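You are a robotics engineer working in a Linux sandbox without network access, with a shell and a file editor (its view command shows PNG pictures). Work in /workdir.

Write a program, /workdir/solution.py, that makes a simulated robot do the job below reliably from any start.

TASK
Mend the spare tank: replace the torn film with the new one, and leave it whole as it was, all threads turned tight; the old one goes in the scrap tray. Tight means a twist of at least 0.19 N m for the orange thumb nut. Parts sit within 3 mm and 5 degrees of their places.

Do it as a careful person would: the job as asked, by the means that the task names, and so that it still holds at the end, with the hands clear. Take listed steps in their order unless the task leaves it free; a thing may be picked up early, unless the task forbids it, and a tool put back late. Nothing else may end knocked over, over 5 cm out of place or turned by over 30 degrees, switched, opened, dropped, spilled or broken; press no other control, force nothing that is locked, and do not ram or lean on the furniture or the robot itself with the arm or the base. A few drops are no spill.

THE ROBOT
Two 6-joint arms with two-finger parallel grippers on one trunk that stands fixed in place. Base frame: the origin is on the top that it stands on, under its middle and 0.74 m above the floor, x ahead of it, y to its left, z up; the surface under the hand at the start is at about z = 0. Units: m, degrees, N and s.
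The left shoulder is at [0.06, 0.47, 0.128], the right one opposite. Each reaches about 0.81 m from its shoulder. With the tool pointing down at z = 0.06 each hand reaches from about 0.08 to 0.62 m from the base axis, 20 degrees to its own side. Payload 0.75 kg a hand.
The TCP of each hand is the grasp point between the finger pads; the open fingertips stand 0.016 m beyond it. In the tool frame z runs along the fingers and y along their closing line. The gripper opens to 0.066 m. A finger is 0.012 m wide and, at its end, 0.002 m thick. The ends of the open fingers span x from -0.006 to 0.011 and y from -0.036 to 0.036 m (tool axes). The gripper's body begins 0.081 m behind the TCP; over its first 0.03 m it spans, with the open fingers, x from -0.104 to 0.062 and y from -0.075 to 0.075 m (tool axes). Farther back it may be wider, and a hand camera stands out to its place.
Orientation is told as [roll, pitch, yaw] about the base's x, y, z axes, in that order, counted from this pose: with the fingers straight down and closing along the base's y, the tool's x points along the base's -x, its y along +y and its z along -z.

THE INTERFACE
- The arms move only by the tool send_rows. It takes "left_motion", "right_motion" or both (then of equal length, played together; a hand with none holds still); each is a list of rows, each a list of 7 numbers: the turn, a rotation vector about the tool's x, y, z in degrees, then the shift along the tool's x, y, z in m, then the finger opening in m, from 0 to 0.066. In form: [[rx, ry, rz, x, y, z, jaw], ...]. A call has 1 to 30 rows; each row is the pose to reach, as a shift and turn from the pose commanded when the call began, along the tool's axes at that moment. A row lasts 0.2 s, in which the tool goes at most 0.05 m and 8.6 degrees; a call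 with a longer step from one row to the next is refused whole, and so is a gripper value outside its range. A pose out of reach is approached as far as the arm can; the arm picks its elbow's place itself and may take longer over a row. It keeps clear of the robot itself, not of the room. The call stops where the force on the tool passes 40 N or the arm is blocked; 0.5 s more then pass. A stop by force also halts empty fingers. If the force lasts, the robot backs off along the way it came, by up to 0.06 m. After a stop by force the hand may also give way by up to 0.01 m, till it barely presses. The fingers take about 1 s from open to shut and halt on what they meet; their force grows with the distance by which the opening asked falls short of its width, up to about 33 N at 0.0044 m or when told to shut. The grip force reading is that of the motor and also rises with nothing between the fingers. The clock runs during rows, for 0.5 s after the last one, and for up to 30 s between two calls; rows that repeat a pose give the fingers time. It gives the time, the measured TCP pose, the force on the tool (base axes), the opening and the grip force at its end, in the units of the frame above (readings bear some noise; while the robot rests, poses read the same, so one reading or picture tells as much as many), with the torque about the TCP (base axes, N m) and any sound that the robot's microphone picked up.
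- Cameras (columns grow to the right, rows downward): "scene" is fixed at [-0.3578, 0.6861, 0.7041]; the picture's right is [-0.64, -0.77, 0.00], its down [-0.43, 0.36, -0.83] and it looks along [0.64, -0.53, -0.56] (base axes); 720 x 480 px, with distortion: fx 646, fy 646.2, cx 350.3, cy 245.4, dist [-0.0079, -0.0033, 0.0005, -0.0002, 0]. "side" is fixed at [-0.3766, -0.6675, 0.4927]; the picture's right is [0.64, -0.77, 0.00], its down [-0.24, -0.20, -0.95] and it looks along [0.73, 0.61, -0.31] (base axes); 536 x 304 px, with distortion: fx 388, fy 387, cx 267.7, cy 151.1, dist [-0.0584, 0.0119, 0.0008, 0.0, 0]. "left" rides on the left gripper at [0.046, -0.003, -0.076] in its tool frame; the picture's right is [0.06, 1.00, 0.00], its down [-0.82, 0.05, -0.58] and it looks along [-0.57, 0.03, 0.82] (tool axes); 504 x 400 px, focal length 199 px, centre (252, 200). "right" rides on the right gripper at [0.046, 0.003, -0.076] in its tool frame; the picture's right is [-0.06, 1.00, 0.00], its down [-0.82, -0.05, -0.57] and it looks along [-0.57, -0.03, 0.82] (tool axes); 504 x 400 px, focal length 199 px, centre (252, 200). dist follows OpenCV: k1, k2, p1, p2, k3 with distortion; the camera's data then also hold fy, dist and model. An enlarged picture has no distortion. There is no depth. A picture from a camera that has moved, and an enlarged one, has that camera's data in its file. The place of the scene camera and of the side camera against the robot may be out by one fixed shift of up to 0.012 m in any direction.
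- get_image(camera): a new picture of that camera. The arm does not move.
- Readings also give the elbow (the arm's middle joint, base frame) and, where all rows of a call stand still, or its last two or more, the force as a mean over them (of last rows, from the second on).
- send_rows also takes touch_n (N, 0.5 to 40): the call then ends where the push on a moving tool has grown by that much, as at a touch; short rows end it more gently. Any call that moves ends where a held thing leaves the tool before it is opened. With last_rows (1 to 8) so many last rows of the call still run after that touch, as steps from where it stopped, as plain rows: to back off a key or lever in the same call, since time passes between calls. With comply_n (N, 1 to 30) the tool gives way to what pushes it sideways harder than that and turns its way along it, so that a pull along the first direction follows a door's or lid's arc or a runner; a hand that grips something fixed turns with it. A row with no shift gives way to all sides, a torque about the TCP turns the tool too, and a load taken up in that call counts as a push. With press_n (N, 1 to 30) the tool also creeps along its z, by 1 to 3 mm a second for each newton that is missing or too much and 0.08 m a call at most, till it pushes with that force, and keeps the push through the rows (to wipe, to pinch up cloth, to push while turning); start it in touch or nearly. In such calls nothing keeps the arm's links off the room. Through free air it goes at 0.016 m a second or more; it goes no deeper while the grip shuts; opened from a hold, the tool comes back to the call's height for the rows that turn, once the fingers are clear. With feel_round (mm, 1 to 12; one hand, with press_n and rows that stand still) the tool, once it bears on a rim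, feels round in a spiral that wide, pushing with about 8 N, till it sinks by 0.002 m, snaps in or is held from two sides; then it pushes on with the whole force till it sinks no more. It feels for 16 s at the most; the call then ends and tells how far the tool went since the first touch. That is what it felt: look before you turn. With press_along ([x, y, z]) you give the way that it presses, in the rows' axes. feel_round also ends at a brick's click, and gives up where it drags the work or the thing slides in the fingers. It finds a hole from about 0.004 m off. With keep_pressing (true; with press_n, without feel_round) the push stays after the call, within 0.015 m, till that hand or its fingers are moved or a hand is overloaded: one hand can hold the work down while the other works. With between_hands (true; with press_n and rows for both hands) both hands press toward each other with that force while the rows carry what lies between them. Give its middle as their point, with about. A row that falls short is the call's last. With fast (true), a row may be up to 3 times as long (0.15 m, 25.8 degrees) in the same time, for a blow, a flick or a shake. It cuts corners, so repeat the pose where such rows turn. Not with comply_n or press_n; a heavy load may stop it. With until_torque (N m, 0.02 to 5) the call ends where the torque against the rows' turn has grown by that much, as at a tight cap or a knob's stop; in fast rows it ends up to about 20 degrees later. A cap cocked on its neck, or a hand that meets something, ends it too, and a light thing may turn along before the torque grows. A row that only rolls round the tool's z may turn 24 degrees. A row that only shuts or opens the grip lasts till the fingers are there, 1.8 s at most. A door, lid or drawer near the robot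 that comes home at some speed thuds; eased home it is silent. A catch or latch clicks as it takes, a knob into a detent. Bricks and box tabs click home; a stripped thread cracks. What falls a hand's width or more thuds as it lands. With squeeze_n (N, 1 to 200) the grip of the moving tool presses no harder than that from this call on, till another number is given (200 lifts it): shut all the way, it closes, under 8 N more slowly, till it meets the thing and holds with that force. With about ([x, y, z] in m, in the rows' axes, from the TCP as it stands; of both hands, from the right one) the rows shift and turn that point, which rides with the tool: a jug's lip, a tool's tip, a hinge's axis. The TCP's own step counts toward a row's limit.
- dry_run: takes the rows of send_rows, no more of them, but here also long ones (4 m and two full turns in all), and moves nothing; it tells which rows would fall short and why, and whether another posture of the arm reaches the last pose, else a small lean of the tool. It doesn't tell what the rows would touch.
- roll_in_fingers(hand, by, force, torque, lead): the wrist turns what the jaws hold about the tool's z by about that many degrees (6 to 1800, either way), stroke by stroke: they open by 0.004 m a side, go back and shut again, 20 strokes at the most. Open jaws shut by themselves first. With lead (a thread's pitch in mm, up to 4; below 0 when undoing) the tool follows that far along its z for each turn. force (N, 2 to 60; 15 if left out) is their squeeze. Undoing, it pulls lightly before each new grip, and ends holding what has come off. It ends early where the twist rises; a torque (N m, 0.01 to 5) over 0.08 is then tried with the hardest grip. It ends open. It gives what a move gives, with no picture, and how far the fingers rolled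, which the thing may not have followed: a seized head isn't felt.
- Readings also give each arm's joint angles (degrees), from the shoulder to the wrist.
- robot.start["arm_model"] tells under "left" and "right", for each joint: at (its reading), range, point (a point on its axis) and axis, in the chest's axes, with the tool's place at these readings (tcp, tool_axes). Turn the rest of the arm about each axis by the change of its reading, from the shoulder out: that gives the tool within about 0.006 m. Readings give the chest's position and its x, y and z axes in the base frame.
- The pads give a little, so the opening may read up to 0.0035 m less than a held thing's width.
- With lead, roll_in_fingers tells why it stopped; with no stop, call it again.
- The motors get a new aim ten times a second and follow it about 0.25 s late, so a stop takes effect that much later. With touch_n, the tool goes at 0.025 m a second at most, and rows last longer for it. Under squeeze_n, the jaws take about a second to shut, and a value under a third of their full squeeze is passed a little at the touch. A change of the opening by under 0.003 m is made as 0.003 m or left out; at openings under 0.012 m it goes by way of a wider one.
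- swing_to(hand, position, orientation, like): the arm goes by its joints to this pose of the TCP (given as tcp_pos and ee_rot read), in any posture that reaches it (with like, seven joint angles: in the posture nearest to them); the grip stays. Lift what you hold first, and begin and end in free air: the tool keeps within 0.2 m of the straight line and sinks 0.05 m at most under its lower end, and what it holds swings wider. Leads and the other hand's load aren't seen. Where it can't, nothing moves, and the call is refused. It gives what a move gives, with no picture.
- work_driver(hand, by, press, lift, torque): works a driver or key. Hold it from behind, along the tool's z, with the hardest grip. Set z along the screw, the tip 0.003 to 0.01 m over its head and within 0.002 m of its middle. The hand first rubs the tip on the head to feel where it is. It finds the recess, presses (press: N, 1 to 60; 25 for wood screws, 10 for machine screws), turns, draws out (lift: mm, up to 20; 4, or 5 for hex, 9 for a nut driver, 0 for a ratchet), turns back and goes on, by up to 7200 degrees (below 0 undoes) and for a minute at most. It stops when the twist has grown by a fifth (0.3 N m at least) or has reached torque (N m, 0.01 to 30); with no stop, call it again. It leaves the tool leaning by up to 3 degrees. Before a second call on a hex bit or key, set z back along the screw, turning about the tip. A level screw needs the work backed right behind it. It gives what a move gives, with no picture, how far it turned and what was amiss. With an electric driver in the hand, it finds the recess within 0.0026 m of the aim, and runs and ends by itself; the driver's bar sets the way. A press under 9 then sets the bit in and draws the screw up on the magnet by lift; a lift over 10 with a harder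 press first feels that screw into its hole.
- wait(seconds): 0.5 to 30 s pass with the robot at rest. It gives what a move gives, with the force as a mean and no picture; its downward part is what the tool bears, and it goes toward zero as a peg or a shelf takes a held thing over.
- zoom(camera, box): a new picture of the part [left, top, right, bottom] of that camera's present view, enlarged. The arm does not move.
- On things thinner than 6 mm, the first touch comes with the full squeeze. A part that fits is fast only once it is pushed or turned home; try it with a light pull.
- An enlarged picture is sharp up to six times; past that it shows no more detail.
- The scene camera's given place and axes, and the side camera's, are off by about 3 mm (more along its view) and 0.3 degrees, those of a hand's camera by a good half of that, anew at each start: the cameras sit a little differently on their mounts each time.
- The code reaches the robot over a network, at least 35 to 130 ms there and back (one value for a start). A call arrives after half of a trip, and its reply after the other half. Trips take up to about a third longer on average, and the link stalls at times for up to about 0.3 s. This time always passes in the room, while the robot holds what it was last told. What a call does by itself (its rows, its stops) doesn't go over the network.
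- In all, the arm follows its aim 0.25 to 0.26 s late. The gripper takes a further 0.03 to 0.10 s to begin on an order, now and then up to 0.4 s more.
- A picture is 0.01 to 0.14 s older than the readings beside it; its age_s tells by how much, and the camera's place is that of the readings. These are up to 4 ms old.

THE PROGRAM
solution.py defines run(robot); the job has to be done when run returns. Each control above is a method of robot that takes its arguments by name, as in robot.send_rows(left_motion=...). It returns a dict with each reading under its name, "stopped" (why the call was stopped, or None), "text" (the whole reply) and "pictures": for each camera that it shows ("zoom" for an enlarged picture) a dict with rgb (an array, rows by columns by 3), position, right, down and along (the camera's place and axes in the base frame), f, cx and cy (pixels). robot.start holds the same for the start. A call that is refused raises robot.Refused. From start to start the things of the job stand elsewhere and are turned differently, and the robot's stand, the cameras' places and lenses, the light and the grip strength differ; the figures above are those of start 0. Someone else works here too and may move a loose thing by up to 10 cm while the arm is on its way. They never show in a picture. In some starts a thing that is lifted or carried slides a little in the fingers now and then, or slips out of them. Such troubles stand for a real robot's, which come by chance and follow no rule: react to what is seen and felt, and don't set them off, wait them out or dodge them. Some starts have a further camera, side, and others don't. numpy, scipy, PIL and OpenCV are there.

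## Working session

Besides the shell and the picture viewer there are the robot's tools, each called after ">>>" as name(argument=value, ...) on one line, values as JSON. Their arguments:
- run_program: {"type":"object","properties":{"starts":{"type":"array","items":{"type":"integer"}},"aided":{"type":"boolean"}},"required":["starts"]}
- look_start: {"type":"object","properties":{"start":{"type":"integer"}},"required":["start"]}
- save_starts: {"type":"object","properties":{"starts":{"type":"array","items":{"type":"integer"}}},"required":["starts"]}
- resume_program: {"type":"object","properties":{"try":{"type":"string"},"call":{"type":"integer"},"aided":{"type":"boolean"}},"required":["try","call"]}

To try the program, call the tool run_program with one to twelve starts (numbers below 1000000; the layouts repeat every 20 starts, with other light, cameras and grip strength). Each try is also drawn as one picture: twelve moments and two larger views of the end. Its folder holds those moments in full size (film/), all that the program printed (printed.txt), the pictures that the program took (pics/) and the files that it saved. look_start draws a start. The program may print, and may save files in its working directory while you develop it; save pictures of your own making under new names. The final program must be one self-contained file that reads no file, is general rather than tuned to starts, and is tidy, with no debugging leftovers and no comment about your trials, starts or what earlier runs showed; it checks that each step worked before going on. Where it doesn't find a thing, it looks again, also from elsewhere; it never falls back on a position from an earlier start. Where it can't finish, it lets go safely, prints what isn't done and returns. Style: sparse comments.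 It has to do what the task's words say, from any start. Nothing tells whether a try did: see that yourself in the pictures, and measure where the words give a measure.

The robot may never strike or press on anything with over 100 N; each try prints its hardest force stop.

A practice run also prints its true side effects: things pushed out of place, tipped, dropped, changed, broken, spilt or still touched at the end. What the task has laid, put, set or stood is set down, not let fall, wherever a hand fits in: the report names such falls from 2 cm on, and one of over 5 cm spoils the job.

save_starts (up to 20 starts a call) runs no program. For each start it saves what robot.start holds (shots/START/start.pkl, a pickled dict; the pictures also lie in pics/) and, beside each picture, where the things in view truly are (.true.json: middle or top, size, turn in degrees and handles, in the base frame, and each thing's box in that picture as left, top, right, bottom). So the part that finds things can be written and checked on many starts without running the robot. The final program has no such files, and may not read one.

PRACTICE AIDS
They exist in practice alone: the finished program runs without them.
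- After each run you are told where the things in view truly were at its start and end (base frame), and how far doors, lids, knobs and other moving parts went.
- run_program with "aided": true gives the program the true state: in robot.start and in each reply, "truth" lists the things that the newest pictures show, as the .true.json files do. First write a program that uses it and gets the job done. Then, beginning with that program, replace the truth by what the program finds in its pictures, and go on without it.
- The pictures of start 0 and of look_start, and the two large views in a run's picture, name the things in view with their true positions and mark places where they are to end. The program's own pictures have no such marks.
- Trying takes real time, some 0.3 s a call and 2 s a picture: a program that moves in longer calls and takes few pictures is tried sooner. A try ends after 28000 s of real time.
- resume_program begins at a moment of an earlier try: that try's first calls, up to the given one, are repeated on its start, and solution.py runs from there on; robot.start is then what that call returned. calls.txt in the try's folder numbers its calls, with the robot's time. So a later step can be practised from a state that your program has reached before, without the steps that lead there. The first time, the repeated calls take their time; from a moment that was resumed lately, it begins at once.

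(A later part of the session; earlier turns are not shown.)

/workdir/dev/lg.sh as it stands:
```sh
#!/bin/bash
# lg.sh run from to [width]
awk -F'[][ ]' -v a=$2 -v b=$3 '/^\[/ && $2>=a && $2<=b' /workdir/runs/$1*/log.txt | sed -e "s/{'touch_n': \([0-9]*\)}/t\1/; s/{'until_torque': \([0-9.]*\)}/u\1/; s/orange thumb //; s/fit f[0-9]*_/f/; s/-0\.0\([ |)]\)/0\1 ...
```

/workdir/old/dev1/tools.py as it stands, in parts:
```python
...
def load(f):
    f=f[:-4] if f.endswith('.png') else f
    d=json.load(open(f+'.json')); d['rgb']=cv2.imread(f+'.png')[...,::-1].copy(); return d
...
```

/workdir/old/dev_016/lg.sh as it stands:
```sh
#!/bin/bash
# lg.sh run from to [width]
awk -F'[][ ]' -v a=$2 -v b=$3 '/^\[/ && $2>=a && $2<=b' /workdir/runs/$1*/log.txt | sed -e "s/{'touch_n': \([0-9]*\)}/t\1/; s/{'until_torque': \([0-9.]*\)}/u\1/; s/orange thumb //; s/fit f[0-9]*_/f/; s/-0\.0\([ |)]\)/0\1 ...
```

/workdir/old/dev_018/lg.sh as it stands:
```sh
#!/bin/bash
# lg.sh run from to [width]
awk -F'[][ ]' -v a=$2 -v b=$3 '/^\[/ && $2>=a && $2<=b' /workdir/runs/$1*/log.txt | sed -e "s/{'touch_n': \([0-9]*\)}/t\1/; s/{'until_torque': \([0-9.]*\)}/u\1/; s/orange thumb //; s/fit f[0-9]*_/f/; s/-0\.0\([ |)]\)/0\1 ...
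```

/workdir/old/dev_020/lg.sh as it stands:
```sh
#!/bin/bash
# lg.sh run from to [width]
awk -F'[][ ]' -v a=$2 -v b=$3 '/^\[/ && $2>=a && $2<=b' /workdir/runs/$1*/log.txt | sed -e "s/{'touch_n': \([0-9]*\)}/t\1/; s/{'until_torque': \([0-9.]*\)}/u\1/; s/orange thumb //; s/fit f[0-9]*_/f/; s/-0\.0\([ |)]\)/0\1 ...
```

```bash
cd /workdir; dev/lg.sh 021_start74 84 104 200 | grep -v "best_fits"; python3 dev/ks.py 021_start92 | cut -c1-260; grep -c DRAG runs/021*/log.txt; cat dev/fm.py
```

```text
[84 170s] RELAY right 1.375045900110732e-18 (72.5 -112.7 16.5|-0.1 -0.2 0) (78.5 -115.6 18.1|0 37.0 -25.5) to (69.2 -126.8 16.9|-56.8 -60.3 105.4) (69.5 -126.5 23.7|0 -37.0 45.0) 105.74132481276442
[85 175s] send r 14 [126.1 -128.3 88.8] [2.6 35.2 -21.9] F [0.1 -0.2 1.4] Tz 0.02 op 40.0 0.2 travel<close_in
[86 175s] f129 <genexpr><register stop 22/61 torn 0/15 gask 6/46 rim 35/82 nut 5/89 nut 13/81 (71.0 -116.5 16.5|-0.1 -0.2 0) arm [0.35 0.45 -0.35 -0.16 -0.12 -0.33]
[86 175s] f130 <genexpr><register stop 22/61 torn 0/15 gask 5/46 rim 36/82 nut 5/89 nut 21/81 (77.3 -119.9 16.3|-0.1 -0.2 0) arm [0.53 0.18 -0.33 -0.11 -0.11 -0.26]
[86 175s] TROUBLE the nut is not where it was
[87 179s] send r 14 [56.4 -91.9 217.6] [2.7 0.5 -48.5] F [0.3 -2.1 -1.9] Tz 0.01 op 66.0 0.1 travel<go_over
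[88 179s] f131 <genexpr><register stop 98/104 plat 26/31 torn 45/50 gask 66/77 rim 313/405 nut 73/73 arm [-0.84 -0.05 0.6 -0.52 -0.03 -0.76]
[88 179s] f132 <genexpr><register stop 98/104 plat 26/31 torn 46/50 gask 66/78 rim 315/405 nut 73/73 arm [-0.84 -0.05 0.6 -0.52 -0.03 -0.76]
[90 184s] send r 12 [51. -102.6 113. ] [1.3 -1.9 1.3] F [-0.3 0 0.7] Tz 0.01 op 66.0 0.1 travel<go_over
[91 184s] f133 <genexpr><register stop 63/78 plat 19/33 torn 52/53 rim 80/123 arm [-0.21 1.54 0.11 0.06 -0.02 0.54]
[91 184s] f134 <genexpr><register stop 64/78 plat 19/33 torn 52/53 rim 80/123 arm [-0.21 1.54 0.11 0.07 -0.02 0.54]
[93 184s] RELAY right 1.30608014507881e-19 (73.7 -114.5 14.9|0 -0.2 0) (80.3 -115.5 16.5|0 37.0 -9.2) to (69.2 -126.8 16.9|-29.5 -71.8 75.8) (69.5 -126.5 23.7|0 -37.0 45.0) 105.7733493557015
[94 188s] send r 11 [131.2 -111.7 88.8] [1.4 34.7 -6.5] F [-2.2 -1.7 0.0] Tz -0.05 op 40.0 0 travel<close_in
[95 188s] f168 <genexpr><register stop 21/28 gask 8/26 rim 18/23 nut 1/61 nut 21/81 (74.7 -114.7 14.9|-0.1 -0.2 0) arm [0.64 0.04 0.02 -0.09 0.03 -0.19]
[95 188s] f169 <genexpr><register stop 21/28 gask 8/27 rim 18/23 nut 2/61 nut 18/81 (77.2 -118.7 14.7|0.1 -0.1 0) arm [0.67 -0.22 -0.04 -0.07 0.03 -0.17]
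[95 188s] TROUBLE the nut is not where it was
[96 191s] send r 11 [52.8 -97.7 219.1] [2.1 -1.1 -16.3] F [0.4 -3.4 -1.3] Tz 0.04 op 66.0 0 travel<go_over
[97 191s] f170 <genexpr><register stop 109/114 plat 6/6 torn 25/26 gask 52/52 rim 155/325 nut 43/45 nut 26/26 nut 87/87 (147.8 132.0 35.0|0 0 0.0) arm [0.98 -0.63 -0.36 0.03 0.04 -0.59]
[97 191s] f171 <genexpr><register stop 109/114 plat 6/6 torn 25/26 gask 52/52 rim 155/325 nut 43/45 nut 26/26 nut 87/87 (147.8 132.0 35.0|0 0 0.0) arm [0.98 -0.63 -0.35 0.02 0.04 -0.59]
[99 194s] send r 6 [52.9 -102.5 114.4] [1.5 -2.1 1.2] F [-0.5 -0.2 1.1] Tz -0.02 op 66.0 0.1 travel<go_over
[100 194s] f172 <genexpr><register stop 76/80 plat 20/34 torn 53/54 rim 82/120 (196.3 56.2 14.9|0.0 0 0.1) arm [-0.84 0.88 0.61 -0.01 -0.04 0.53]
[100 194s] f173 <genexpr><register stop 76/80 plat 20/34 torn 53/54 rim 82/120 (196.3 56.2 14.9|0.0 0 0.1) arm [-0.84 0.88 0.61 -0.01 -0.04 0.53]
[102 194s] RELAY right 1.9427571598256903e-18 (73.5 -115.1 15.6|-0.2 -0.2 0) (78.6 -119.4 17.1|0.0 37.0 -40.2) to (69.2 -126.8 16.9|-66.5 -47.3 117.3) (69.5 -126.5 23.7|0 -37.0 45.0) 105.6740264108801
[103 199s] send r 16 [116.5 -142. 92.7] [3.2 35.8 -36.4] F [1.2 1.5 0.0] Tz 0.01 op 40.0 0 travel<close_in
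[104 199s] f207 <genexpr><register stop 25/84 torn 0/71 gask 14/59 (196.8 56.7 12.0|0.0 0 0.0) rim 82/142 (196.1 56.2 14.9|0.0 0 0) nut 8/84 nut 14/81 (71.6 -120.0 15.6|-0.3 -0.3 0) arm [0.79 1.11 0.5
[104 199s] f208 <genexpr><register stop 25/84 torn 0/69 gask 14/56 (196.8 56.7 12.0|0.0 0 0.0) rim 80/142 nut 8/85 nut 54/82 (73.5 -124.6 13.7|-0.3 -0.3 0) arm [0.71 1.17 -0.01 0.08 -0.16 -0.19]
== 021_start92
0 STEP prepare | true None
    18 confirm f022 tray 198/207  of 9
    29 confirm f043 new 631/639  of 2
29 STEP off | true None
29 CARRY nut right 0.18704435017882337 (340.1 -65.7 54.0|-0.0 0.0 90.0) | true None
51 DROP (249.7 -114.9 112.5|0.0 40.0 -62.8) | true nut (240 -112 100 y-134 t40)
54 TROUBLE the nut slipped out of the fingers | true nut (110 52 8 y-143 t180)
    70 confirm f086 nut 80/81  of 33
70 RELAY right 1.8453251413666003e-16 (112.4 51.7 14.2|-0.1 -0.6 0.0) (117.2 47.0 19.3|0.0 -37.0 136.0) to (109.2 -86.9 16.8|-68.3 -43.9 119.9) (107.1 -88.9 24.6|0.0 37.0 -135.0) 105.47441732668936 | true nut (110 52 8 y-143 t180)
    106 confirm f135 nut 64/83  of 33
106 RELAY left 1.7603933310279398e-16 (108.3 -86.4 12.2|0.2 89.3 45.0) (120.1 -74.7 21.1|0.0 -37.0 -135.2) to (101.9 -102.1 1.6|0.0 15.3 -135.0) (104.7 -99.3 20.0|-0.0 37.0 45.0) 15.272556338409018 | true nut (113 -81 14 y-44 t90)
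    143 confirm f178 nut 73/78 (105.3 -101.4 -0.7|0.1 -0.6 0.1) of 33
143 CARRY nut right -0.02684017179943079 (105.1 -101.4 18.3|0.1 -0.6 0.1) | true nut (103 -102 8 y-170 t0)
154 DROP (249.0 -44.9 90.3|0.0 -55.0 18.0) | true nut (248 -32 91 y-146 t55)
157 TROUBLE the nut slipped out of the fingers | true nut (315 -37 24 y14 t90)
    165 confirm f221 nut 53/62 stop 22/28 plat 6/20 torn 18/32 gask 0/28 rim 109/257 of 33
165 DRAG right 0.5988372327319383 (316.6 -40.2 52.5|0.0 0.0 -60.0) (-30.0 0.0 0.0|0.0 0.0 0.0) | true nut (315 -37 24 y14 t90)
    185 confirm f262 nut 34/51 (315.5 -29.3 23.0|-0.8 -88.3 -75.3) stop 3/4 plat 6/13 torn 14/24 gask 1/8 rim 149/223 of 33
185 DRAG right 0.7047019591337856 (317.9 -39.0 52.1|0.0 0.0 90.0) (-30.0 0.0 0.0|0.0 0.0 0.0) | true nut (316 -37 23 y14 t90)
    201 confirm f302 nut 38/50 (316.8 -29.4 23.7|-0.3 -89.8 -79.6) stop 3/4 plat 7/14 torn 1/13 gask 0/14 rim 151/253 of 33
201 DRAG right 0.4836511111603152 (318.6 -39.3 52.9|0.0 0.0 -60.0) (-30.0 0.0 0.0|0.0 0.0 0.0) | true nut (316 -37 23 y10 t90)
    222 confirm f343 nut 29/50 (319.9 -48.9 22.3|-1.3 -89.8 101.5) stop 4/4 plat 7/14 torn 1/42 gask 0/1 rim 141/212 of 33
    233 confirm f382 nut 40/55 (317.1 -29.1 23.2|5.5 -90.0 -85.0) stop 4/5 plat 6/13 torn 0/35 gask 0/1 rim 140/210 of 33
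233 DRAG right 0.5858917790426722 (318.9 -38.9 52.5|0.0 0.0 -60.0) (-30.0 0.0 0.0|0.0 0.0 0.0) | true nut (316 -37 23 y10 t90)
    251 confirm f417 nut 51/61 (306.2 -30.4 24.6|1.8 -89.6 -87.0) of 33
251 DRAG right 0.06963733156743973 (307.4 -40.4 54.5|0.0 0.0 90.0) (-30.0 0.0 0.0|0.0 0.0 0.0) | true nut (304 -38 23 y5 t90)
    270 confirm f457 nut 47/61 (307.1 -30.6 24.9|-0.3 -89.1 -84.8) of 33
270 DRAG right 0.0 (308.1 -40.6 54.6|0.0 0.0 -60.0) (-30.0 0.0 0.0|0.0 0.0 0.0) | true nut (306 -38 24 y5 t90)
    287 confirm f505 nut 54/60 (291.0 -32.5 24.8|-31.8 89.8 -117.7) stop 20/20 torn 44/58 rim 52/100 nut 11/11 of 33
287 TROUBLE the nut cannot be brought to lie well | true nut (290 -40 23 y-176 t90)
    294 confirm f541 nut 55/61 (291.0 -32.4 25.2|-17.7 89.7 -103.6) stop 18/18 torn 41/49 rim 37/95 nut 12/12 of 33
294 RELAY right 0.14961359959171014 (291.0 -32.3 25.1|3.6 89.9 -82.3) (291.7 -42.3 36.1|0.0 0.0 -85.9) to (153.6 -37.6 7.6|0.0 52.9 135.0) (152.7 -36.7 22.4|0.0 -37.0 135.0) 52.86096918583184 | true nut (290 -40 23 y-176 t90)
    319 confirm f584 nut 77/81  of 33
319 CARRY nut right -0.04884454756576514 (153.0 -53.1 18.3|0.2 -0.7 120.1) | true nut (151 -53 8 y-30 t0)
331 DROP (346.1 -167.8 113.9|0.0 55.0 146.5) | true nut (351 -164 115 y9 t55)
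334 TROUBLE the nut slipped out of the fingers | true nut (427 -220 8 y-19 t0)
    341 confirm f624 nut 79/81  of 33
341 CARRY nut right 0.3862468189994105 (430.1 -222.5 19.3|0.3 0.9 -180.0) | true nut (427 -220 8 y-19 t0)
359 DROP (362.9 -180.6 125.5|0.0 0.0 164.0) | true nut (362 -180 115 y-35 t0)
361 TROUBLE the nut slipped out of the fingers | true nut (403 -59 8 y6 t0)
    369 confirm f668 nut 77/79  of 33
369 CARRY nut right 0.12623986688688024 (404.7 -59.1 19.2|-0.6 -0.4 -179.9) | true nut (403 -59 8 y6 t0)
381 DROP (167.6 -133.6 107.6|-0.0 55.0 -166.0) | true nut (172 -121 111 y22 t55)
384 TROUBLE the nut slipped out of the fingers | true nut (261 -103 8 y-110 t180)
    392 confirm f710 nut 74/81 stop 18/39 torn 32/42 gask 10/10 rim 47/52 nut 15/15 of 33
392 RELAY right 0.16590457629560013 (262.5 -103.4 15.2|-0.1 0.3 -180.0) (264.1 -109.8 20.4|-0.0 -37.0 104.3) to (130.4 -112.1 16.9|73.5 13.8 -93.7) (127.3 -112.0 24.7|0.0 37.0 180.0) 105.99976115608187 | true nut (261 -103 8 y-110 t180)
    423 confirm f756 nut 83/96 (122.8 -97.5 13.1|-1.1 89.5 4.0) of 33
423 RELAY right 7.769374781810326e-19 (122.8 -97.5 13.1|-1.8 -89.6 -173.2) (136.2 -96.3 23.6|0.0 18.5 5.0) to (128.0 -100.0 3.4|-0.0 -34.1 -45.0) (128.7 -100.7 20.4|0.0 -37.0 135.0) 34.062054759211016 | true nut (129 -97 14 y-84 t90)
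    451 confirm f799 nut 80/81  of 33
451 CARRY nut right -0.04220978051743555 (129.2 -102.0 17.9|0.1 0.1 0.0) | true nut (127 -102 8 y-31 t0)
469 STEP on | true nut (144 -108 8 y-31 t0)
469 CARRY nut right -0.0482210330816762 (145.2 -106.6 18.9|-0.0 -0.0 90.0) | true nut (144 -108 8 y-31 t0)
560 STEP clear | true nut (338 -66 44 y4 t0)
runs/021_start73/log.txt:0
runs/021_start74/log.txt:0
runs/021_start75/log.txt:0
runs/021_start76/log.txt:0
runs/021_start77/log.txt:0
runs/021_start78/log.txt:1
runs/021_start79/log.txt:0
runs/021_start92/log.txt:6
import sys,glob,cv2,numpy as np
# fm.py run:fit ... -> /tmp/a.jpg
ims=[]
for a in sys.argv[1:]:
    if ':' in a: run,a=a.split(':')
    f=glob.glob('/workdir/runs/%s*/f*_%03d.jpg'%(run,int(a)))[0]; im=cv2.imread(f); k=min(600/im.shape[1],476/im.shape[0])
    im=cv2.resize(im,None,fx=k,fy=k,interpolation=cv2.INTER_AREA); im=cv2.copyMakeBorder(im,0,476-im.shape[0],0,600-im.shape[1],0)
    cv2.putText(im,run[-2:]+':'+a,(5,468),0,.7,(0,255,255),2); ims.append(im)
n=min(3,len(ims)); ims+=[ims[0]*0]*(-len(ims)%n)
cv2.imwrite('/tmp/a.jpg',np.vstack([np.hstack(ims[k:k+n]) for k in range(0,len(ims),n)]))
```

```bash
cd /workdir; python3 dev/fm.py 021_start74:130 169 208 021_start92:221 302 505; dev/lg.sh 021_start76 217 240 220 | grep -v "best_fits"
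```

```text
[217 412s] RELAY right 0.055056082288975 (-135.8 -125.7 14.1|0.1 -89.6 0.1) (-119.2 -125.7 22.8|0 37.0 0.2) to (-134.0 -130.0 1.7|0 16.4 45.0) (-136.7 -132.7 20.1|0 -37.0 45.0) 16.414556749159114
[218 415s] send r 9 [-66.7 -113.5 88.1] [0.6 36.3 3.1] F [-1.2 0.8 1.2] Tz -0.02 op 40.0 0.1 travel<close_in
[219 415s] f297 <genexpr><register nut 86/95 (-135.8 -125.5 13.4|-0.6 -89.8 0.1) arm [-0.1 0.15 -2.56 0.03 -0.45 -0.22]
[219 415s] f298 <genexpr><register nut 86/95 (-135.7 -125.5 13.4|-0.5 -89.8 0) arm [-0.09 0.15 -2.53 0.03 -0.45 -0.21]
[220 418s] send r 7 [-103.1 -113.9 37.8] [0.8 35.6 2.5] F [-0.6 -0.3 1.7] Tz 0.01 op 40.0 0 settle<close_in
[221 419s] send r 3 [-104.1 -114.4 37. ] [0.4 35.6 2.1] F [0.7 -2.3 0.0] Tz 0 op 40.0 0 settle<close_in
[222 420s] send r 3 [-104.6 -112.6 39.9] [1.2 35.6 2.8] F [-0.1 0.6 -1.2] Tz -0.01 op 40.0 0.2 settle<close_in
[223 421s] send r 3 [-104.3 -113.5 37.4] [1.1 35.6 2.6] F [-0.9 -0.9 0.9] Tz 0.05 op 40.0 0 settle<close_in
[224 421s] f299 <genexpr><register nut 28/81 (-136.3 -127.0 13.4|-0.2 -89.6 -0.4) arm [-0.05 -0.51 -0.23 0.01 0.19 -0. ]
[224 421s] f300 <genexpr><register nut 27/81 (-136.3 -127.1 13.4|0.2 -89.5 -0.4) arm [-0.02 -0.5 -0.3 0.02 0.25 0.07]
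[224 421s] TROUBLE the nut is not where it was
[225 424s] send r 6 [-102.9 -113.8 88.2] [1.1 35.4 2.4] F [0.0 -1.2 -1.8] Tz 0.01 op 40.0 0 rise<let_go
[226 426s] send r 9 [-150.2 -113.3 215.1] [0.8 -0.9 1.9] F [1.9 -2.3 -2.3] Tz 0.02 op 65.9 0 travel<go_over
[228 428s] send r 6 [-142. -112. 110.2] [1.1 -1.1 2.7] F [-0.6 0 0.9] Tz -0.02 op 65.9 0.1 travel<go_over
[230 428s] RELAY right 0.05107081317385675 (-136.2 -125.7 16.4|-0.1 -89.1 0.5) (-119.6 -125.6 25.0|0.0 37.0 0.4) to (-142.1 -130.1 1.7|0 16.9 45.0) (-144.7 -132.7 20.1|0 -37.0 45.0) 16.94053648098792
[231 432s] send r 9 [-68.8 -113.1 86.2] [0.6 35.6 3.2] F [-1.0 0.3 0.3] Tz -0.03 op 40.0 0 travel<close_in
[232 432s] f334 <genexpr><register nut 89/96 (-135.9 -125.1 16.0|-0.8 -89.4 0.2) arm [-0.09 0.29 -1.32 0.01 -0.38 -0.31]
[232 432s] f335 <genexpr><register nut 89/96 (-135.9 -125.1 16.0|-0.8 -89.4 0.3) arm [-0.1 0.29 -1.32 0.01 -0.39 -0.31]
[233 434s] send r 6 [-105.2 -112.2 38.8] [0.6 35.2 2.4] F [-0.1 0.3 0.6] Tz 0.04 op 40.0 0.1 settle<close_in
[234 436s] send r 3 [-105.6 -113.1 40.6] [1.4 35.0 2.5] F [-0.3 3.1 0.0] Tz -0.01 op 40.0 0.1 settle<close_in
[235 437s] send r 3 [-104.5 -112.7 39.3] [1.3 35.2 2.3] F [-0.3 -1.0 0.6] Tz -0.01 op 40.0 0 settle<close_in
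[236 437s] f336 <genexpr><register nut 33/80 (-136.6 -127.4 15.7|-0.4 -89.0 0.1) arm [0.07 -0.75 -0.87 0.04 0.36 0.05]
[236 437s] f337 <genexpr><register nut 32/80 (-136.6 -127.4 15.7|-0.4 -89.0 0.2) arm [0.08 -0.75 -0.88 0.04 0.37 0.06]
[236 437s] TROUBLE the nut is not where it was
[237 439s] send r 6 [-103.7 -112.3 84.1] [1.4 35.1 2.2] F [-0.4 -0.3 -2.6] Tz -0.01 op 40.0 0 rise<let_go
[238 442s] send r 9 [-149.5 -112. 213.6] [1.0 -1.5 1.6] F [1.9 -2.8 -1.3] Tz 0.06 op 65.9 0 travel<go_over
[240 444s] send r 6 [-142.8 -111.3 110.1] [1.0 -1.4 1.7] F [0.3 0.4 1.1] Tz -0.03 op 65.9 0 travel<go_over
```

View /tmp/a.jpg

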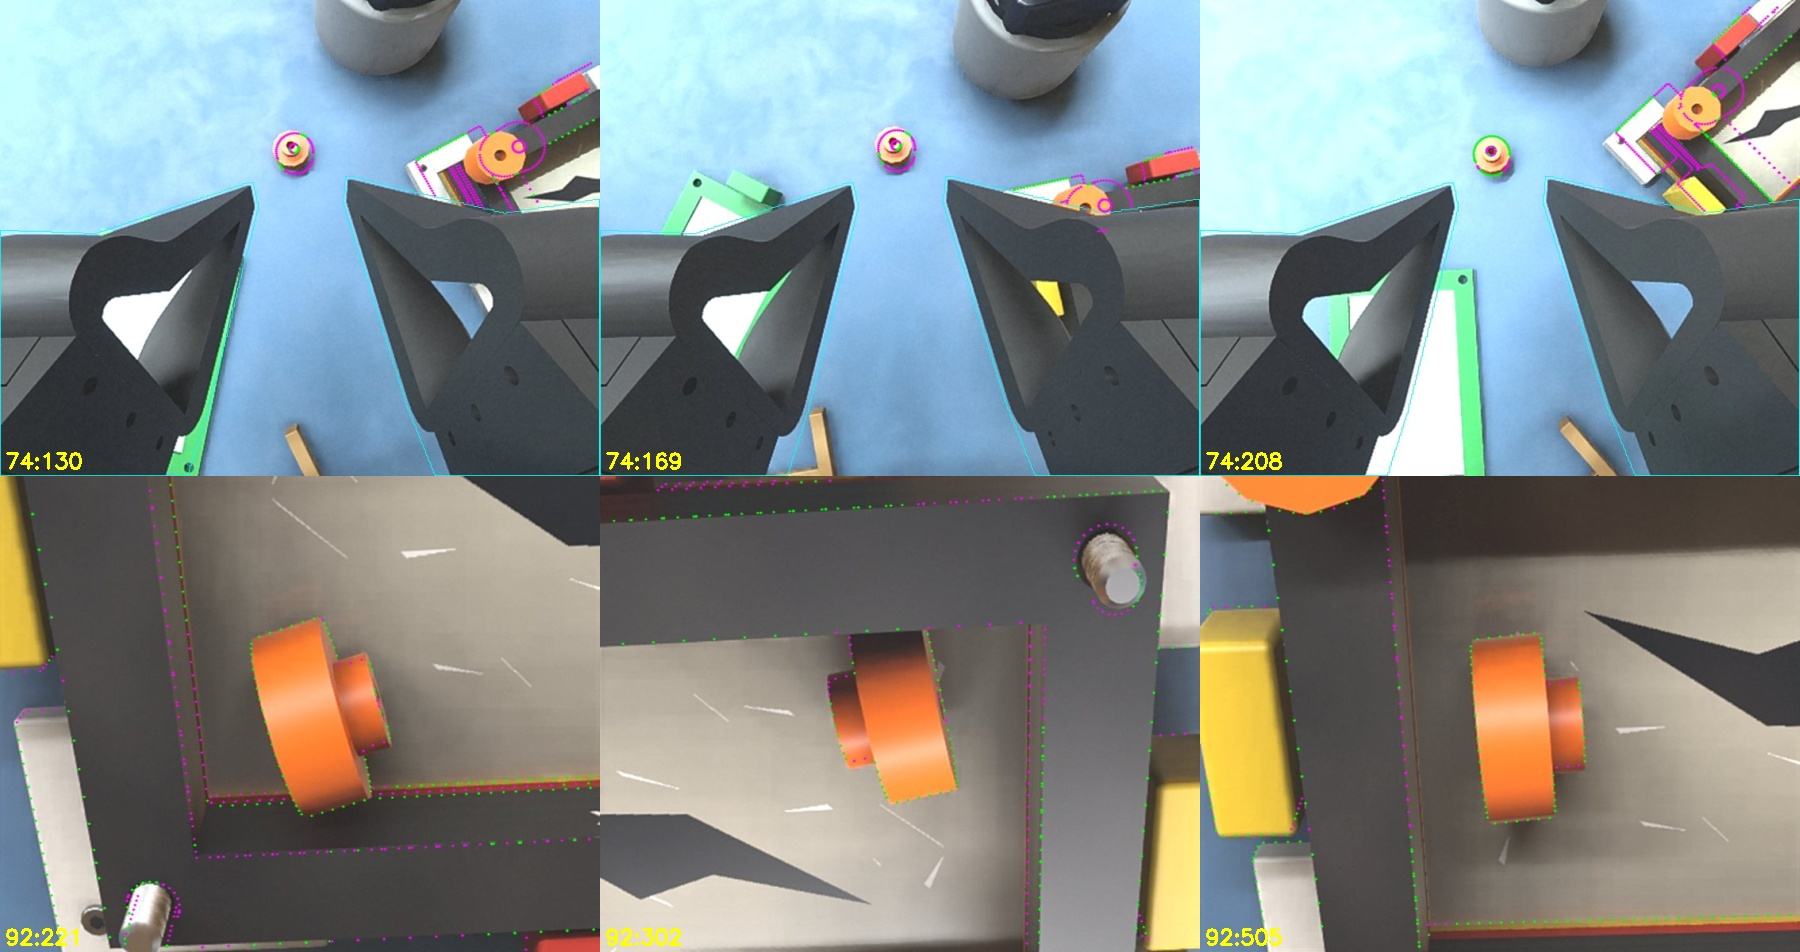

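```bash
cd /workdir; cat dev/refit.py dev/tools.py; python3 dev/fm.py 021_start76:298 300 337; python3 - <<'E'
import cv2,glob,numpy as np,pickle
log,start=pickle.load(open('runs/021_start74/log.pkl','rb'))
im=cv2.imdecode(log[85][2]['pictures']['right']['rgb'],1)
c=im[105:155,220:270]
print(c[10:40:3,12:40:4].tolist())
cv2.imwrite('/tmp/b.png',cv2.resize(c[...,::-1],None,fx=10,fy=10,interpolation=cv2.INTER_NEAREST))
a=cv2.imread('/tmp/a.jpg'); b=cv2.resize(cv2.imread('/tmp/b.png'),(476,476)); cv2.imwrite('/tmp/a.jpg',np.hstack([a,b]))
E
```

```text
exec(open('/workdir/dev/tools.py').read())
def records(run):
    R = Run(run)
    for r in pickle.load(open('/workdir/runs/%s/fits.pkl' % run, 'rb')):
        if r['who'] == 'sight': yield R, r
def true_of(R, call, name):
    for _, _, o in R.log[:call][::-1]:
        ts = [t for t in o.get('truth') or [] if name in t['name']]
        if ts: return ts
def rebuild(R, r):
    o = R.log[r['call'] - 1][2]; p = list(o['pictures'].values())[0]
    v = View(dict(p, rgb=cv2.imdecode(p['rgb'], 1))); v.eye, v.axes, v.hidden = r['eye'], r['axes'], cv2.imdecode(r['hidden'], 0)
    arm = Cam(r['arm'][0], [1] * 6); arm.cov = r['arm'][1]; parts = []
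    for name, shape, T, cov, held in r['parts']:
        p = Part(name, globals()[shape], T); p.cov = cov; parts.append(p)
        if held: arm.held = p
    return v, parts, arm
def refit(R, r):
    v, parts, arm = rebuild(R, r); first = {}
    for k in r['first']:
        mover = (parts + [arm])[k]; sought = [mover] if mover is not arm else [p for p in parts if p is not arm.held]
        d = np.sqrt(np.diag(arm.cov + sought[0].cov)); span = min(0.045, 2.5 * np.hypot(d[:2].max() / 1000, np.radians(d[3:5].max()) * norm(v.eye - sought[0].T[:3, 3])))
        first = {mover: search(v, parts, sought, span, max(0.002, span / 12), np.arange(-3, 4) * min(3.0, d[5]))}
    return Fit([v], parts, r['reaches'], arm, first), v, parts, arm
def show(fit, v, s=1.5):
    return draw(v, [Part('', p.shape, fit.apparent(i) @ p.T) for i, p in enumerate(fit.parts)], s)
if __name__ == '__main__':
    ims = []
    for run in ['015_start40', '015_start46', '015_start53', '015_start59']:
        for R, r in records(run):
            names = [p[0] for p in r['parts']]
            if 'rim' not in names: continue
            i = names.index('rim')
            if r['expected'][i] < 170 or names.count('nut') > 2: continue
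            fit, v, parts, arm = refit(R, r)
            t = true_of(R, r['call'], 'rim')[0]; off = parts[0].T[:3, 3] - np.r_[truths(int(run.split('start')[1]) % 20)['steel bottom plate']['centre'][:2], 0]
            T = fit.motion(i) @ parts[i].T
            print(run[-2:], r['call'], 'H' if r['parts'][i][4] else ' ', '%d/%d -> %d/%d' % (r['matched'][i], r['expected'][i], fit.matched[i], fit.expected[i]), 'err', ((apply(T, (0, 0, .01)) - off - t['centre']) * 1000).round(1), 'tilt %.1f' % tilt_of(T), t['tilt'])
            if r['parts'][i][4] or parts[i].T[2, 3] < 0.01: ims.append(show(fit, v, 1))
    ims = ims[:12]; ims += [ims[0] * 0] * (12 - len(ims))
    cv2.imwrite('/tmp/a.jpg', np.vstack([np.hstack(ims[k:k + 4]) for k in (0, 4, 8)]))
import json,sys,os,glob,pickle
sys.path.insert(0,'/workdir/dev')
for _f in('vision','parts','hand'): exec(open('/workdir/dev/%s.py'%_f).read())
from mont import mont
np.set_printoptions(precision=3,suppress=True,linewidth=170)
def P6(T): return '(%.1f %.1f %.1f | %.2f %.2f %.2f)' % (*(T[:3, 3] * 1000), *Rotation.from_matrix(T[:3, :3] if T[2, 2] > 0 else T[:3, :3] @ DOWN).as_euler('xyz', degrees=True))
def draw(view,parts,s=2,edges=outline):
    im=cv2.resize(np.clip(view.rgb*1.2,0,255).astype(np.uint8)[...,::-1],None,fx=s,fy=s,interpolation=cv2.INTER_CUBIC)
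    cs,_=cv2.findContours(cv2.resize(view.hidden,None,fx=s,fy=s,interpolation=cv2.INTER_NEAREST),cv2.RETR_LIST,cv2.CHAIN_APPROX_NONE)
    cv2.drawContours(im,cs,-1,(255,255,0),1)
    if not parts: return im
    P,N,a,b,o=edges(view,[(p.shape,p.T) for p in parts])
    if len(P)==0: return im
    px=view.project(P); tol=max(1,.4e-3*view.f/np.median(view.depth(P))); seen,q=find_edges(view,P,N,a,b,round(2*tol))
    for p,e,qq in zip(px,seen,q):
        cv2.circle(im,tuple(((p+.5)*s*16-8).astype(int)),20,(0,255,0) if qq>.25 and norm(p-e)<tol else (255,0,255),-1,cv2.LINE_AA,4)
    return im
MOUNT={'right':pose([.046,.003,-.076],Rotation.from_matrix(np.array([[-.0595,.9982,0],[-.8165,-.0487,-.575],[-.574,-.034,.818]]).T).as_matrix()),
'left':pose([.046,-.003,-.076],Rotation.from_matrix(np.array([[.0595,.9982,0],[-.8165,.0487,-.575],[-.574,.034,.818]]).T).as_matrix())}
def tcp(o,side): return pose(o[side+'_tcp_pos'],turn(*o[side+'_ee_rot'])@DOWN)
def hview(pic,T,mount,opening=None):
    v=View(pic); C=T@mount; v.eye=C[:3,3]; v.axes=C[:3,:3].T
    if opening is not None: hide_fingers(v,T,opening)
    return v
class Cam:
    held=None
    def __init__(s,T,doubt): s.T=T; s.cov=np.diag(np.square(doubt,dtype=float))
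    def correct(s,M): s.T=M@s.T
def truths(i):
    T={}
    for f in glob.glob(f'/workdir/shots/{i}/pics/*.true.json'):
        d=json.load(open(f)); d=d if isinstance(d,list) else d.get('things',d)
        for t in d: T.setdefault(t['name'],t)
    return T
class Run:
    def __init__(s,name): s.log,s.start=pickle.load(open('/workdir/runs/%s/log.pkl'%name,'rb'))
    def view(s,n):
        name,kw,o=s.log[n-1]; p=list(o['pictures'].values())[0]; p=dict(p,rgb=cv2.imdecode(p['rgb'],1)); side=kw['camera']
        if side not in('left','right'): return View(p),None
        r=[e[2] for e in s.log[:n] if side+'_tcp_pos' in e[2]][-1]; T=tcp(r,side)
        return hview(p,T,MOUNT[side],r[side+'_opening']),T
def allviews():
    """(label, truths, {name: View})"""
    for i in range(20):
        s=pickle.load(open(f'/workdir/shots/{i}/start.pkl','rb'))
        yield i,truths(i),{c:View(p) for c,p in s['pictures'].items() if c in('scene','side')}
    for d in sorted(glob.glob('/workdir/runs/009_start*')):
        i=int(d.split('start')[1]); R=Run(d.split('/')[-1])
        V={c:View(dict(p,rgb=cv2.imdecode(p['rgb'],1))) for c,p in R.start['pictures'].items() if c in('scene','side')}
        for n,(name,kw,o) in enumerate(R.log):
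            if name=='get_image': V[kw['camera']+str(n+1)]=R.view(n+1)[0]
        yield i,truths(i%20),V
STUDS=np.array([[sx*.0485,sy*.0755,0] for sx,sy in CORNERS])
[[[171, 174, 188], [239, 198, 163], [246, 209, 172], [244, 206, 170], [243, 201, 163], [241, 191, 153], [209, 190, 190]], [[241, 208, 182], [239, 198, 164], [250, 213, 177], [193, 142, 113], [242, 204, 166], [242, 187, 148], [235, 184, 154]], [[241, 201, 166], [243, 205, 168], [187, 138, 111], [90, 36, 32], [252, 212, 177], [237, 178, 142], [241, 177, 138]], [[243, 198, 163], [244, 199, 161], [253, 211, 175], [88, 41, 34], [251, 206, 168], [194, 129, 96], [242, 169, 127]], [[243, 195, 158], [245, 186, 147], [244, 201, 161], [239, 202, 165], [253, 208, 169], [204, 132, 106], [241, 164, 121]], [[244, 198, 164], [240, 184, 144], [162, 86, 49], [136, 80, 51], [127, 52, 22], [198, 121, 91], [240, 165, 120]], [[212, 176, 160], [241, 185, 144], [242, 170, 127], [214, 132, 95], [196, 115, 78], [228, 151, 108], [177, 118, 88]], [[148, 153, 175], [241, 188, 157], [240, 176, 129], [239, 163, 114], [241, 163, 113], [242, 178, 134], [78, 57, 52]], [[129, 158, 191], [107, 90, 96], [110, 75, 54], [155, 101, 72], [124, 72, 45], [83, 53, 44], [62, 67, 75]], [[129, 165, 200], [108, 136, 165], [89, 88, 103], [71, 60, 68], [68, 58, 63], [58, 60, 71], [59, 69, 82]]]
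```

View /tmp/a.jpg

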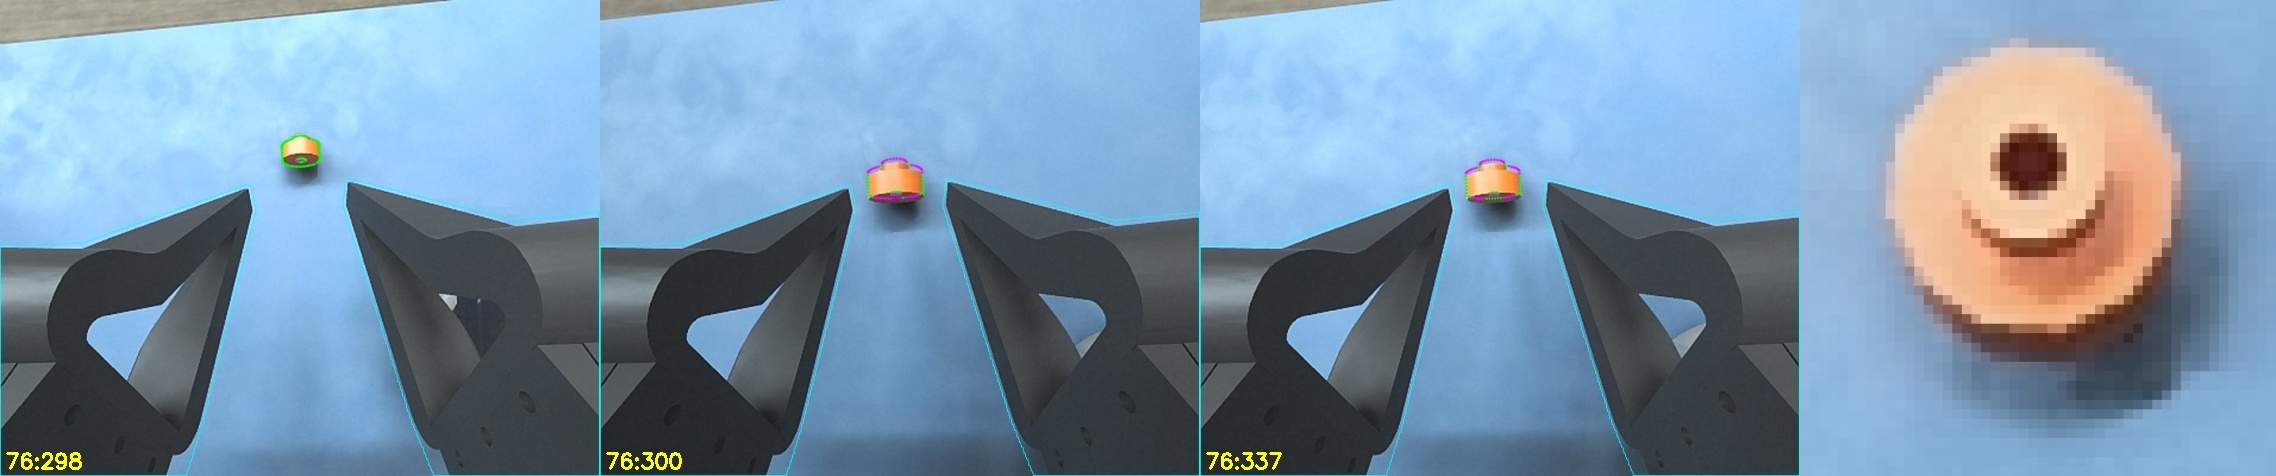

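```bash
cd /workdir; dev/lg.sh 021_start92 165 290 210 | grep -v "best_fits\|genexpr\|go_over\|travel<" | head -90
```

```text
[165 311s] DRAG right 0.5988372327319383 (316.6 -40.2 52.5|0.0 0 -60.0) (-30.0 0 0.0|0.0 0 0.0)
[168 320s] send r 4 [314.3 -41.5 80.4] [-1.5 2.7 -61.5] F [-0.4 0 1.3] Tz -0.05 op 40.1 0.1 settle<close_in
[169 321s] send r 3 [313.6 -41.5 78.4] [-1.8 2.9 -61.0] F [-1.0 -0.8 1.3] Tz -0.05 op 40.1 0.1 settle<close_in
[170 323s] send r 3 [315.1 -41.8 78.6] [-1.7 2.6 -61.0] F [1.3 0.7 -1.0] Tz 0.04 op 40.1 0.1 settle<close_in
[171 324s] send r 3 [313.2 -40.9 78.9] [-1.7 2.8 -61.0] F [1.6 2.6 0.5] Tz 0.03 op 40.1 0 settle<close_in
[173 326s] send r 2 [312.5 -40.5 79.2] [-1.8 2.9 -61.1] F [2.6 1.7 -0.6] Tz 0.02 op 0 26.2 grip<drag
[174 329s] send r 11 t5 [314.1 -40.6 54.2] [-1.5 2.9 -61.0] F [-0.6 0.4 -0.4] Tz 0.02 op 0 25.3 STOP row 10 lower<drag
[174 329s] TRUTH nut (242 85 42 y-90 t0) (241 -66 42 y-90 t0) (339 85 42 y-90 t0) (315 -37 23 y15 t90)
[175 331s] send r 5 t5 [314.2 -40.7 54.2] [-1.4 2.8 -60.9] F [0.7 0.3 0.7] Tz 0.02 op 0 26.2 STOP row 3 lower<drag
[175 331s] TRUTH nut (242 85 42 y-90 t0) (241 -66 42 y-90 t0) (339 85 42 y-90 t0) (315 -37 24 y15 t90)
[176 334s] send r 11 [281.9 -38.3 57.4] [-1.1 3.0 -60.7] F [2.0 3.2 -1.9] Tz 0.06 op 0 26.0 drag<relay
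[176 334s] TRUTH nut (242 85 42 y-90 t0) (241 -66 42 y-90 t0) (339 85 42 y-90 t0) (316 -37 23 y14 t90)
[177 335s] send r 5 [278.8 -35.4 97.6] [-0.6 3.3 -60.5] F [0.4 0.1 -1.8] Tz 0.04 op 0 25.8 rise<drag
[185 349s] DRAG right 0.7047019591337856 (317.9 -39.0 52.1|0.0 0 90.0) (-30.0 0 0.0|0.0 0 0.0)
[188 360s] send r 3 [313.5 -39.2 80.4] [2.5 -1.6 88.8] F [0.4 0.6 1.4] Tz 0.05 op 40.1 0.1 settle<close_in
[190 363s] send r 2 [313.5 -40.3 77.4] [2.5 -1.4 88.6] F [0.8 -0.1 0.4] Tz 0 op 0 24.9 grip<drag
[191 365s] send r 10 t5 [314.8 -39.3 53.9] [2.2 -1.4 88.6] F [-0.1 -0.1 1.5] Tz -0.03 op 0 25.6 STOP row 9 lower<drag
[191 365s] TRUTH nut (242 85 42 y-90 t0) (241 -66 42 y-90 t0) (339 85 42 y-90 t0) (316 -37 24 y12 t89)
[192 366s] send r 4 t5 [314.5 -38.5 53.9] [2.2 -1.6 88.6] F [0.0 -0.1 1.6] Tz -0.03 op 0 25.2 STOP row 3 lower<drag
[192 366s] TRUTH nut (242 85 42 y-90 t0) (241 -66 42 y-90 t0) (339 85 42 y-90 t0) (316 -36 24 y10 t88)
[193 369s] send r 11 [287.2 -38.7 56.6] [2.1 -1.9 88.2] F [1.7 3.3 -0.7] Tz 0.04 op 0 26.0 drag<relay
[193 369s] TRUTH nut (242 85 42 y-90 t0) (241 -66 42 y-90 t0) (339 85 42 y-90 t0) (316 -37 23 y10 t90)
[194 371s] send r 5 [287.3 -38.1 98.2] [1.9 -2.4 88.1] F [-0.4 0.8 -1.8] Tz 0.05 op 0 25.9 rise<drag
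[201 379s] DRAG right 0.4836511111603152 (318.6 -39.3 52.9|0.0 0 -60.0) (-30.0 0 0.0|0.0 0 0.0)
[205 396s] send r 4 [315.3 -40.6 82.4] [-1.1 3.0 -61.3] F [-0.1 0.6 0.6] Tz -0.08 op 40.1 0.1 settle<close_in
[206 397s] send r 3 [316. -41.6 81.5] [-1.1 3.0 -61.3] F [-0.4 0.4 0.6] Tz -0.03 op 40.1 0 settle<close_in
[207 398s] send r 3 [313.9 -41.3 79.4] [-1.4 2.9 -60.9] F [0.7 -0.4 0.6] Tz -0.03 op 40.1 0.1 settle<close_in
[208 399s] send r 3 [314.8 -40.3 80. ] [-1.3 3.2 -60.8] F [-2.1 -3.3 -1.2] Tz -0.04 op 40.1 0.1 settle<close_in
[210 402s] send r 2 [315.7 -40.3 80. ] [-1.1 3.1 -60.8] F [-1.2 -0.8 -0.6] Tz -0.02 op 0 25.6 grip<drag
[211 404s] send r 11 t5 [315.7 -42.8 54.2] [-1.2 3.0 -61.0] F [-0.3 -0.4 2.0] Tz 0 op 0 25.9 STOP row 10 lower<drag
[211 404s] TRUTH nut (242 85 42 y-90 t0) (241 -66 42 y-90 t0) (339 85 42 y-90 t0) (316 -37 24 y10 t92)
[212 406s] send r 5 t5 [316. -42. 54.5] [-1.2 2.9 -61.2] F [0.3 0.9 1.1] Tz 0 op 0 25.2 STOP row 5 lower<drag
[212 406s] TRUTH nut (242 85 42 y-90 t0) (241 -66 42 y-90 t0) (339 85 42 y-90 t0) (316 -36 24 y10 t87)
[213 409s] send r 11 [288.7 -42.4 56.9] [-0.9 3.2 -61.0] F [2.6 2.5 -0.3] Tz 0.04 op 0 26.0 drag<relay
[213 409s] TRUTH nut (242 85 42 y-90 t0) (241 -66 42 y-90 t0) (339 85 42 y-90 t0) (316 -37 23 y10 t90)
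[214 411s] send r 5 [288.5 -41.4 97. ] [-0.5 3.5 -60.7] F [-0.2 -0.2 -1.2] Tz 0 op 0 25.3 rise<drag
[233 435s] DRAG right 0.5858917790426722 (318.9 -38.9 52.5|0.0 0 -60.0) (-30.0 0 0.0|0.0 0 0.0)
[237 451s] send r 3 [314.8 -41.1 79.7] [-1.1 3.0 -61.7] F [0.0 0.1 0.8] Tz -0.03 op 39.9 0.1 settle<close_in
[239 454s] send r 2 [315.2 -42.8 78.5] [-1.6 3.1 -61.9] F [0.2 -0.3 1.2] Tz 0.01 op 0 26.1 grip<drag
[240 457s] send r 11 t5 [314.5 -41.6 53.9] [-1.3 3.2 -61.5] F [0.3 0.3 1.4] Tz -0.02 op 0 25.2 STOP row 10 lower<drag
[240 457s] TRUTH nut (242 85 42 y-90 t0) (241 -66 42 y-90 t0) (339 85 42 y-90 t0) (316 -37 23 y9 t90)
[241 458s] send r 4 t5 [314.1 -42.1 53.9] [-1.5 3.1 -61.4] F [-1.9 -2.0 1.9] Tz -0.07 op 0 25.8 lower<drag
[241 458s] TRUTH nut (242 85 42 y-90 t0) (241 -66 42 y-90 t0) (339 85 42 y-90 t0) (316 -37 24 y9 t91)
[242 461s] send r 11 [286.2 -41.3 49.4] [-1.3 2.9 -61.3] F [1.3 3.5 -0.8] Tz 0 op 0 25.9 drag<relay
[242 461s] TRUTH nut (242 85 42 y-90 t0) (241 -66 42 y-90 t0) (339 85 42 y-90 t0) (304 -38 23 y5 t90)
[243 463s] send r 6 [286.2 -40.1 91. ] [-1.3 3.1 -61.0] F [0.2 0.6 -1.9] Tz 0.02 op 0 25.5 rise<drag
[251 476s] DRAG right 0.06963733156743973 (307.4 -40.4 54.5|0.0 0 90.0) (-30.0 0 0.0|0.0 0 0.0)
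[254 487s] send r 4 [301.4 -42.1 78.9] [2.4 -1.8 87.4] F [1.0 0.5 0.8] Tz 0.01 op 39.9 0 settle<close_in
[255 488s] send r 3 [304. -42.2 82. ] [2.3 -1.9 86.8] F [-0.5 0.9 -1.1] Tz 0.03 op 39.9 0.1 settle<close_in
[256 489s] send r 3 [303. -41.8 82. ] [2.4 -2.0 86.9] F [2.2 2.5 1.2] Tz 0 op 39.9 0.1 settle<close_in
[257 490s] send r 3 [302.1 -41.7 80.6] [2.3 -1.9 87.2] F [-0.3 0.7 0.5] Tz -0.07 op 39.9 0.1 settle<close_in
[259 493s] send r 2 [301.6 -41.7 80.1] [2.2 -1.8 87.4] F [-0.1 -0.5 0.4] Tz -0.04 op 0 26.0 grip<drag
[260 496s] send r 11 t5 [302.8 -41.4 53.1] [2.1 -1.7 87.5] F [-0.4 -0.6 1.1] Tz 0.05 op 0 25.7 STOP row 10 lower<drag
[260 496s] TRUTH nut (242 85 42 y-90 t0) (241 -66 42 y-90 t0) (339 85 42 y-90 t0) (304 -38 23 y4 t91)
[261 497s] send r 4 t5 [302.8 -40.7 53.2] [2.1 -1.9 87.5] F [0.1 -0.9 1.0] Tz 0.05 op 0 26.1 STOP row 3 lower<drag
[262 500s] send r 11 [271. -38.5 55.9] [1.9 -2.3 87.6] F [1.6 3.4 0.4] Tz 0.04 op 0 25.9 drag<relay
[262 500s] TRUTH nut (242 85 42 y-90 t0) (241 -66 42 y-90 t0) (339 85 42 y-90 t0) (306 -38 24 y5 t90)
[263 501s] send r 5 [269.1 -36.3 97.2] [1.8 -2.5 87.6] F [0.2 0.2 -1.4] Tz 0 op 0 26.0 rise<drag
[270 510s] DRAG right 0 (308.1 -40.6 54.6|0.0 0 -60.0) (-30.0 0 0.0|0.0 0 0.0)
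[274 526s] send r 4 [304.3 -42.3 81. ] [-1.5 2.5 -61.7] F [-1.3 -1.2 -0.2] Tz 0.03 op 39.9 0 settle<close_in
[276 528s] send r 2 [303.8 -43.6 79.8] [-1.9 2.2 -61.7] F [-0.1 -1.1 0.2] Tz 0.04 op 0 25.9 grip<drag
[277 531s] send r 11 t5 [303.1 -42.1 53.3] [-1.7 2.1 -61.2] F [0.3 -1.1 0.2] Tz 0 op 0 25.9 STOP row 10 lower<drag
[277 531s] TRUTH nut (242 85 42 y-90 t0) (241 -66 42 y-90 t0) (339 85 42 y-90 t0) (304 -38 23 y5 t90)
[278 533s] send r 4 t5 [305.3 -42.7 53.2] [-1.7 2.4 -61.6] F [-0.8 -0.5 3.4] Tz 0 op 0 26.3 lower<drag
[279 535s] send r 11 [274.6 -42.1 50.9] [-1.5 2.2 -61.6] F [1.4 3.0 -0.5] Tz 0.05 op 0 25.7 drag<relay
[279 535s] TRUTH nut (242 85 42 y-90 t0) (241 -66 42 y-90 t0) (339 85 42 y-90 t0) (290 -40 23 y-176 t90)
[280 537s] send r 5 [273.3 -41.2 92.6] [-1.2 2.4 -61.5] F [0.3 0 -0.6] Tz 0.01 op 0 26.2 rise<drag
[287 545s] TROUBLE the nut cannot be brought to lie well
```

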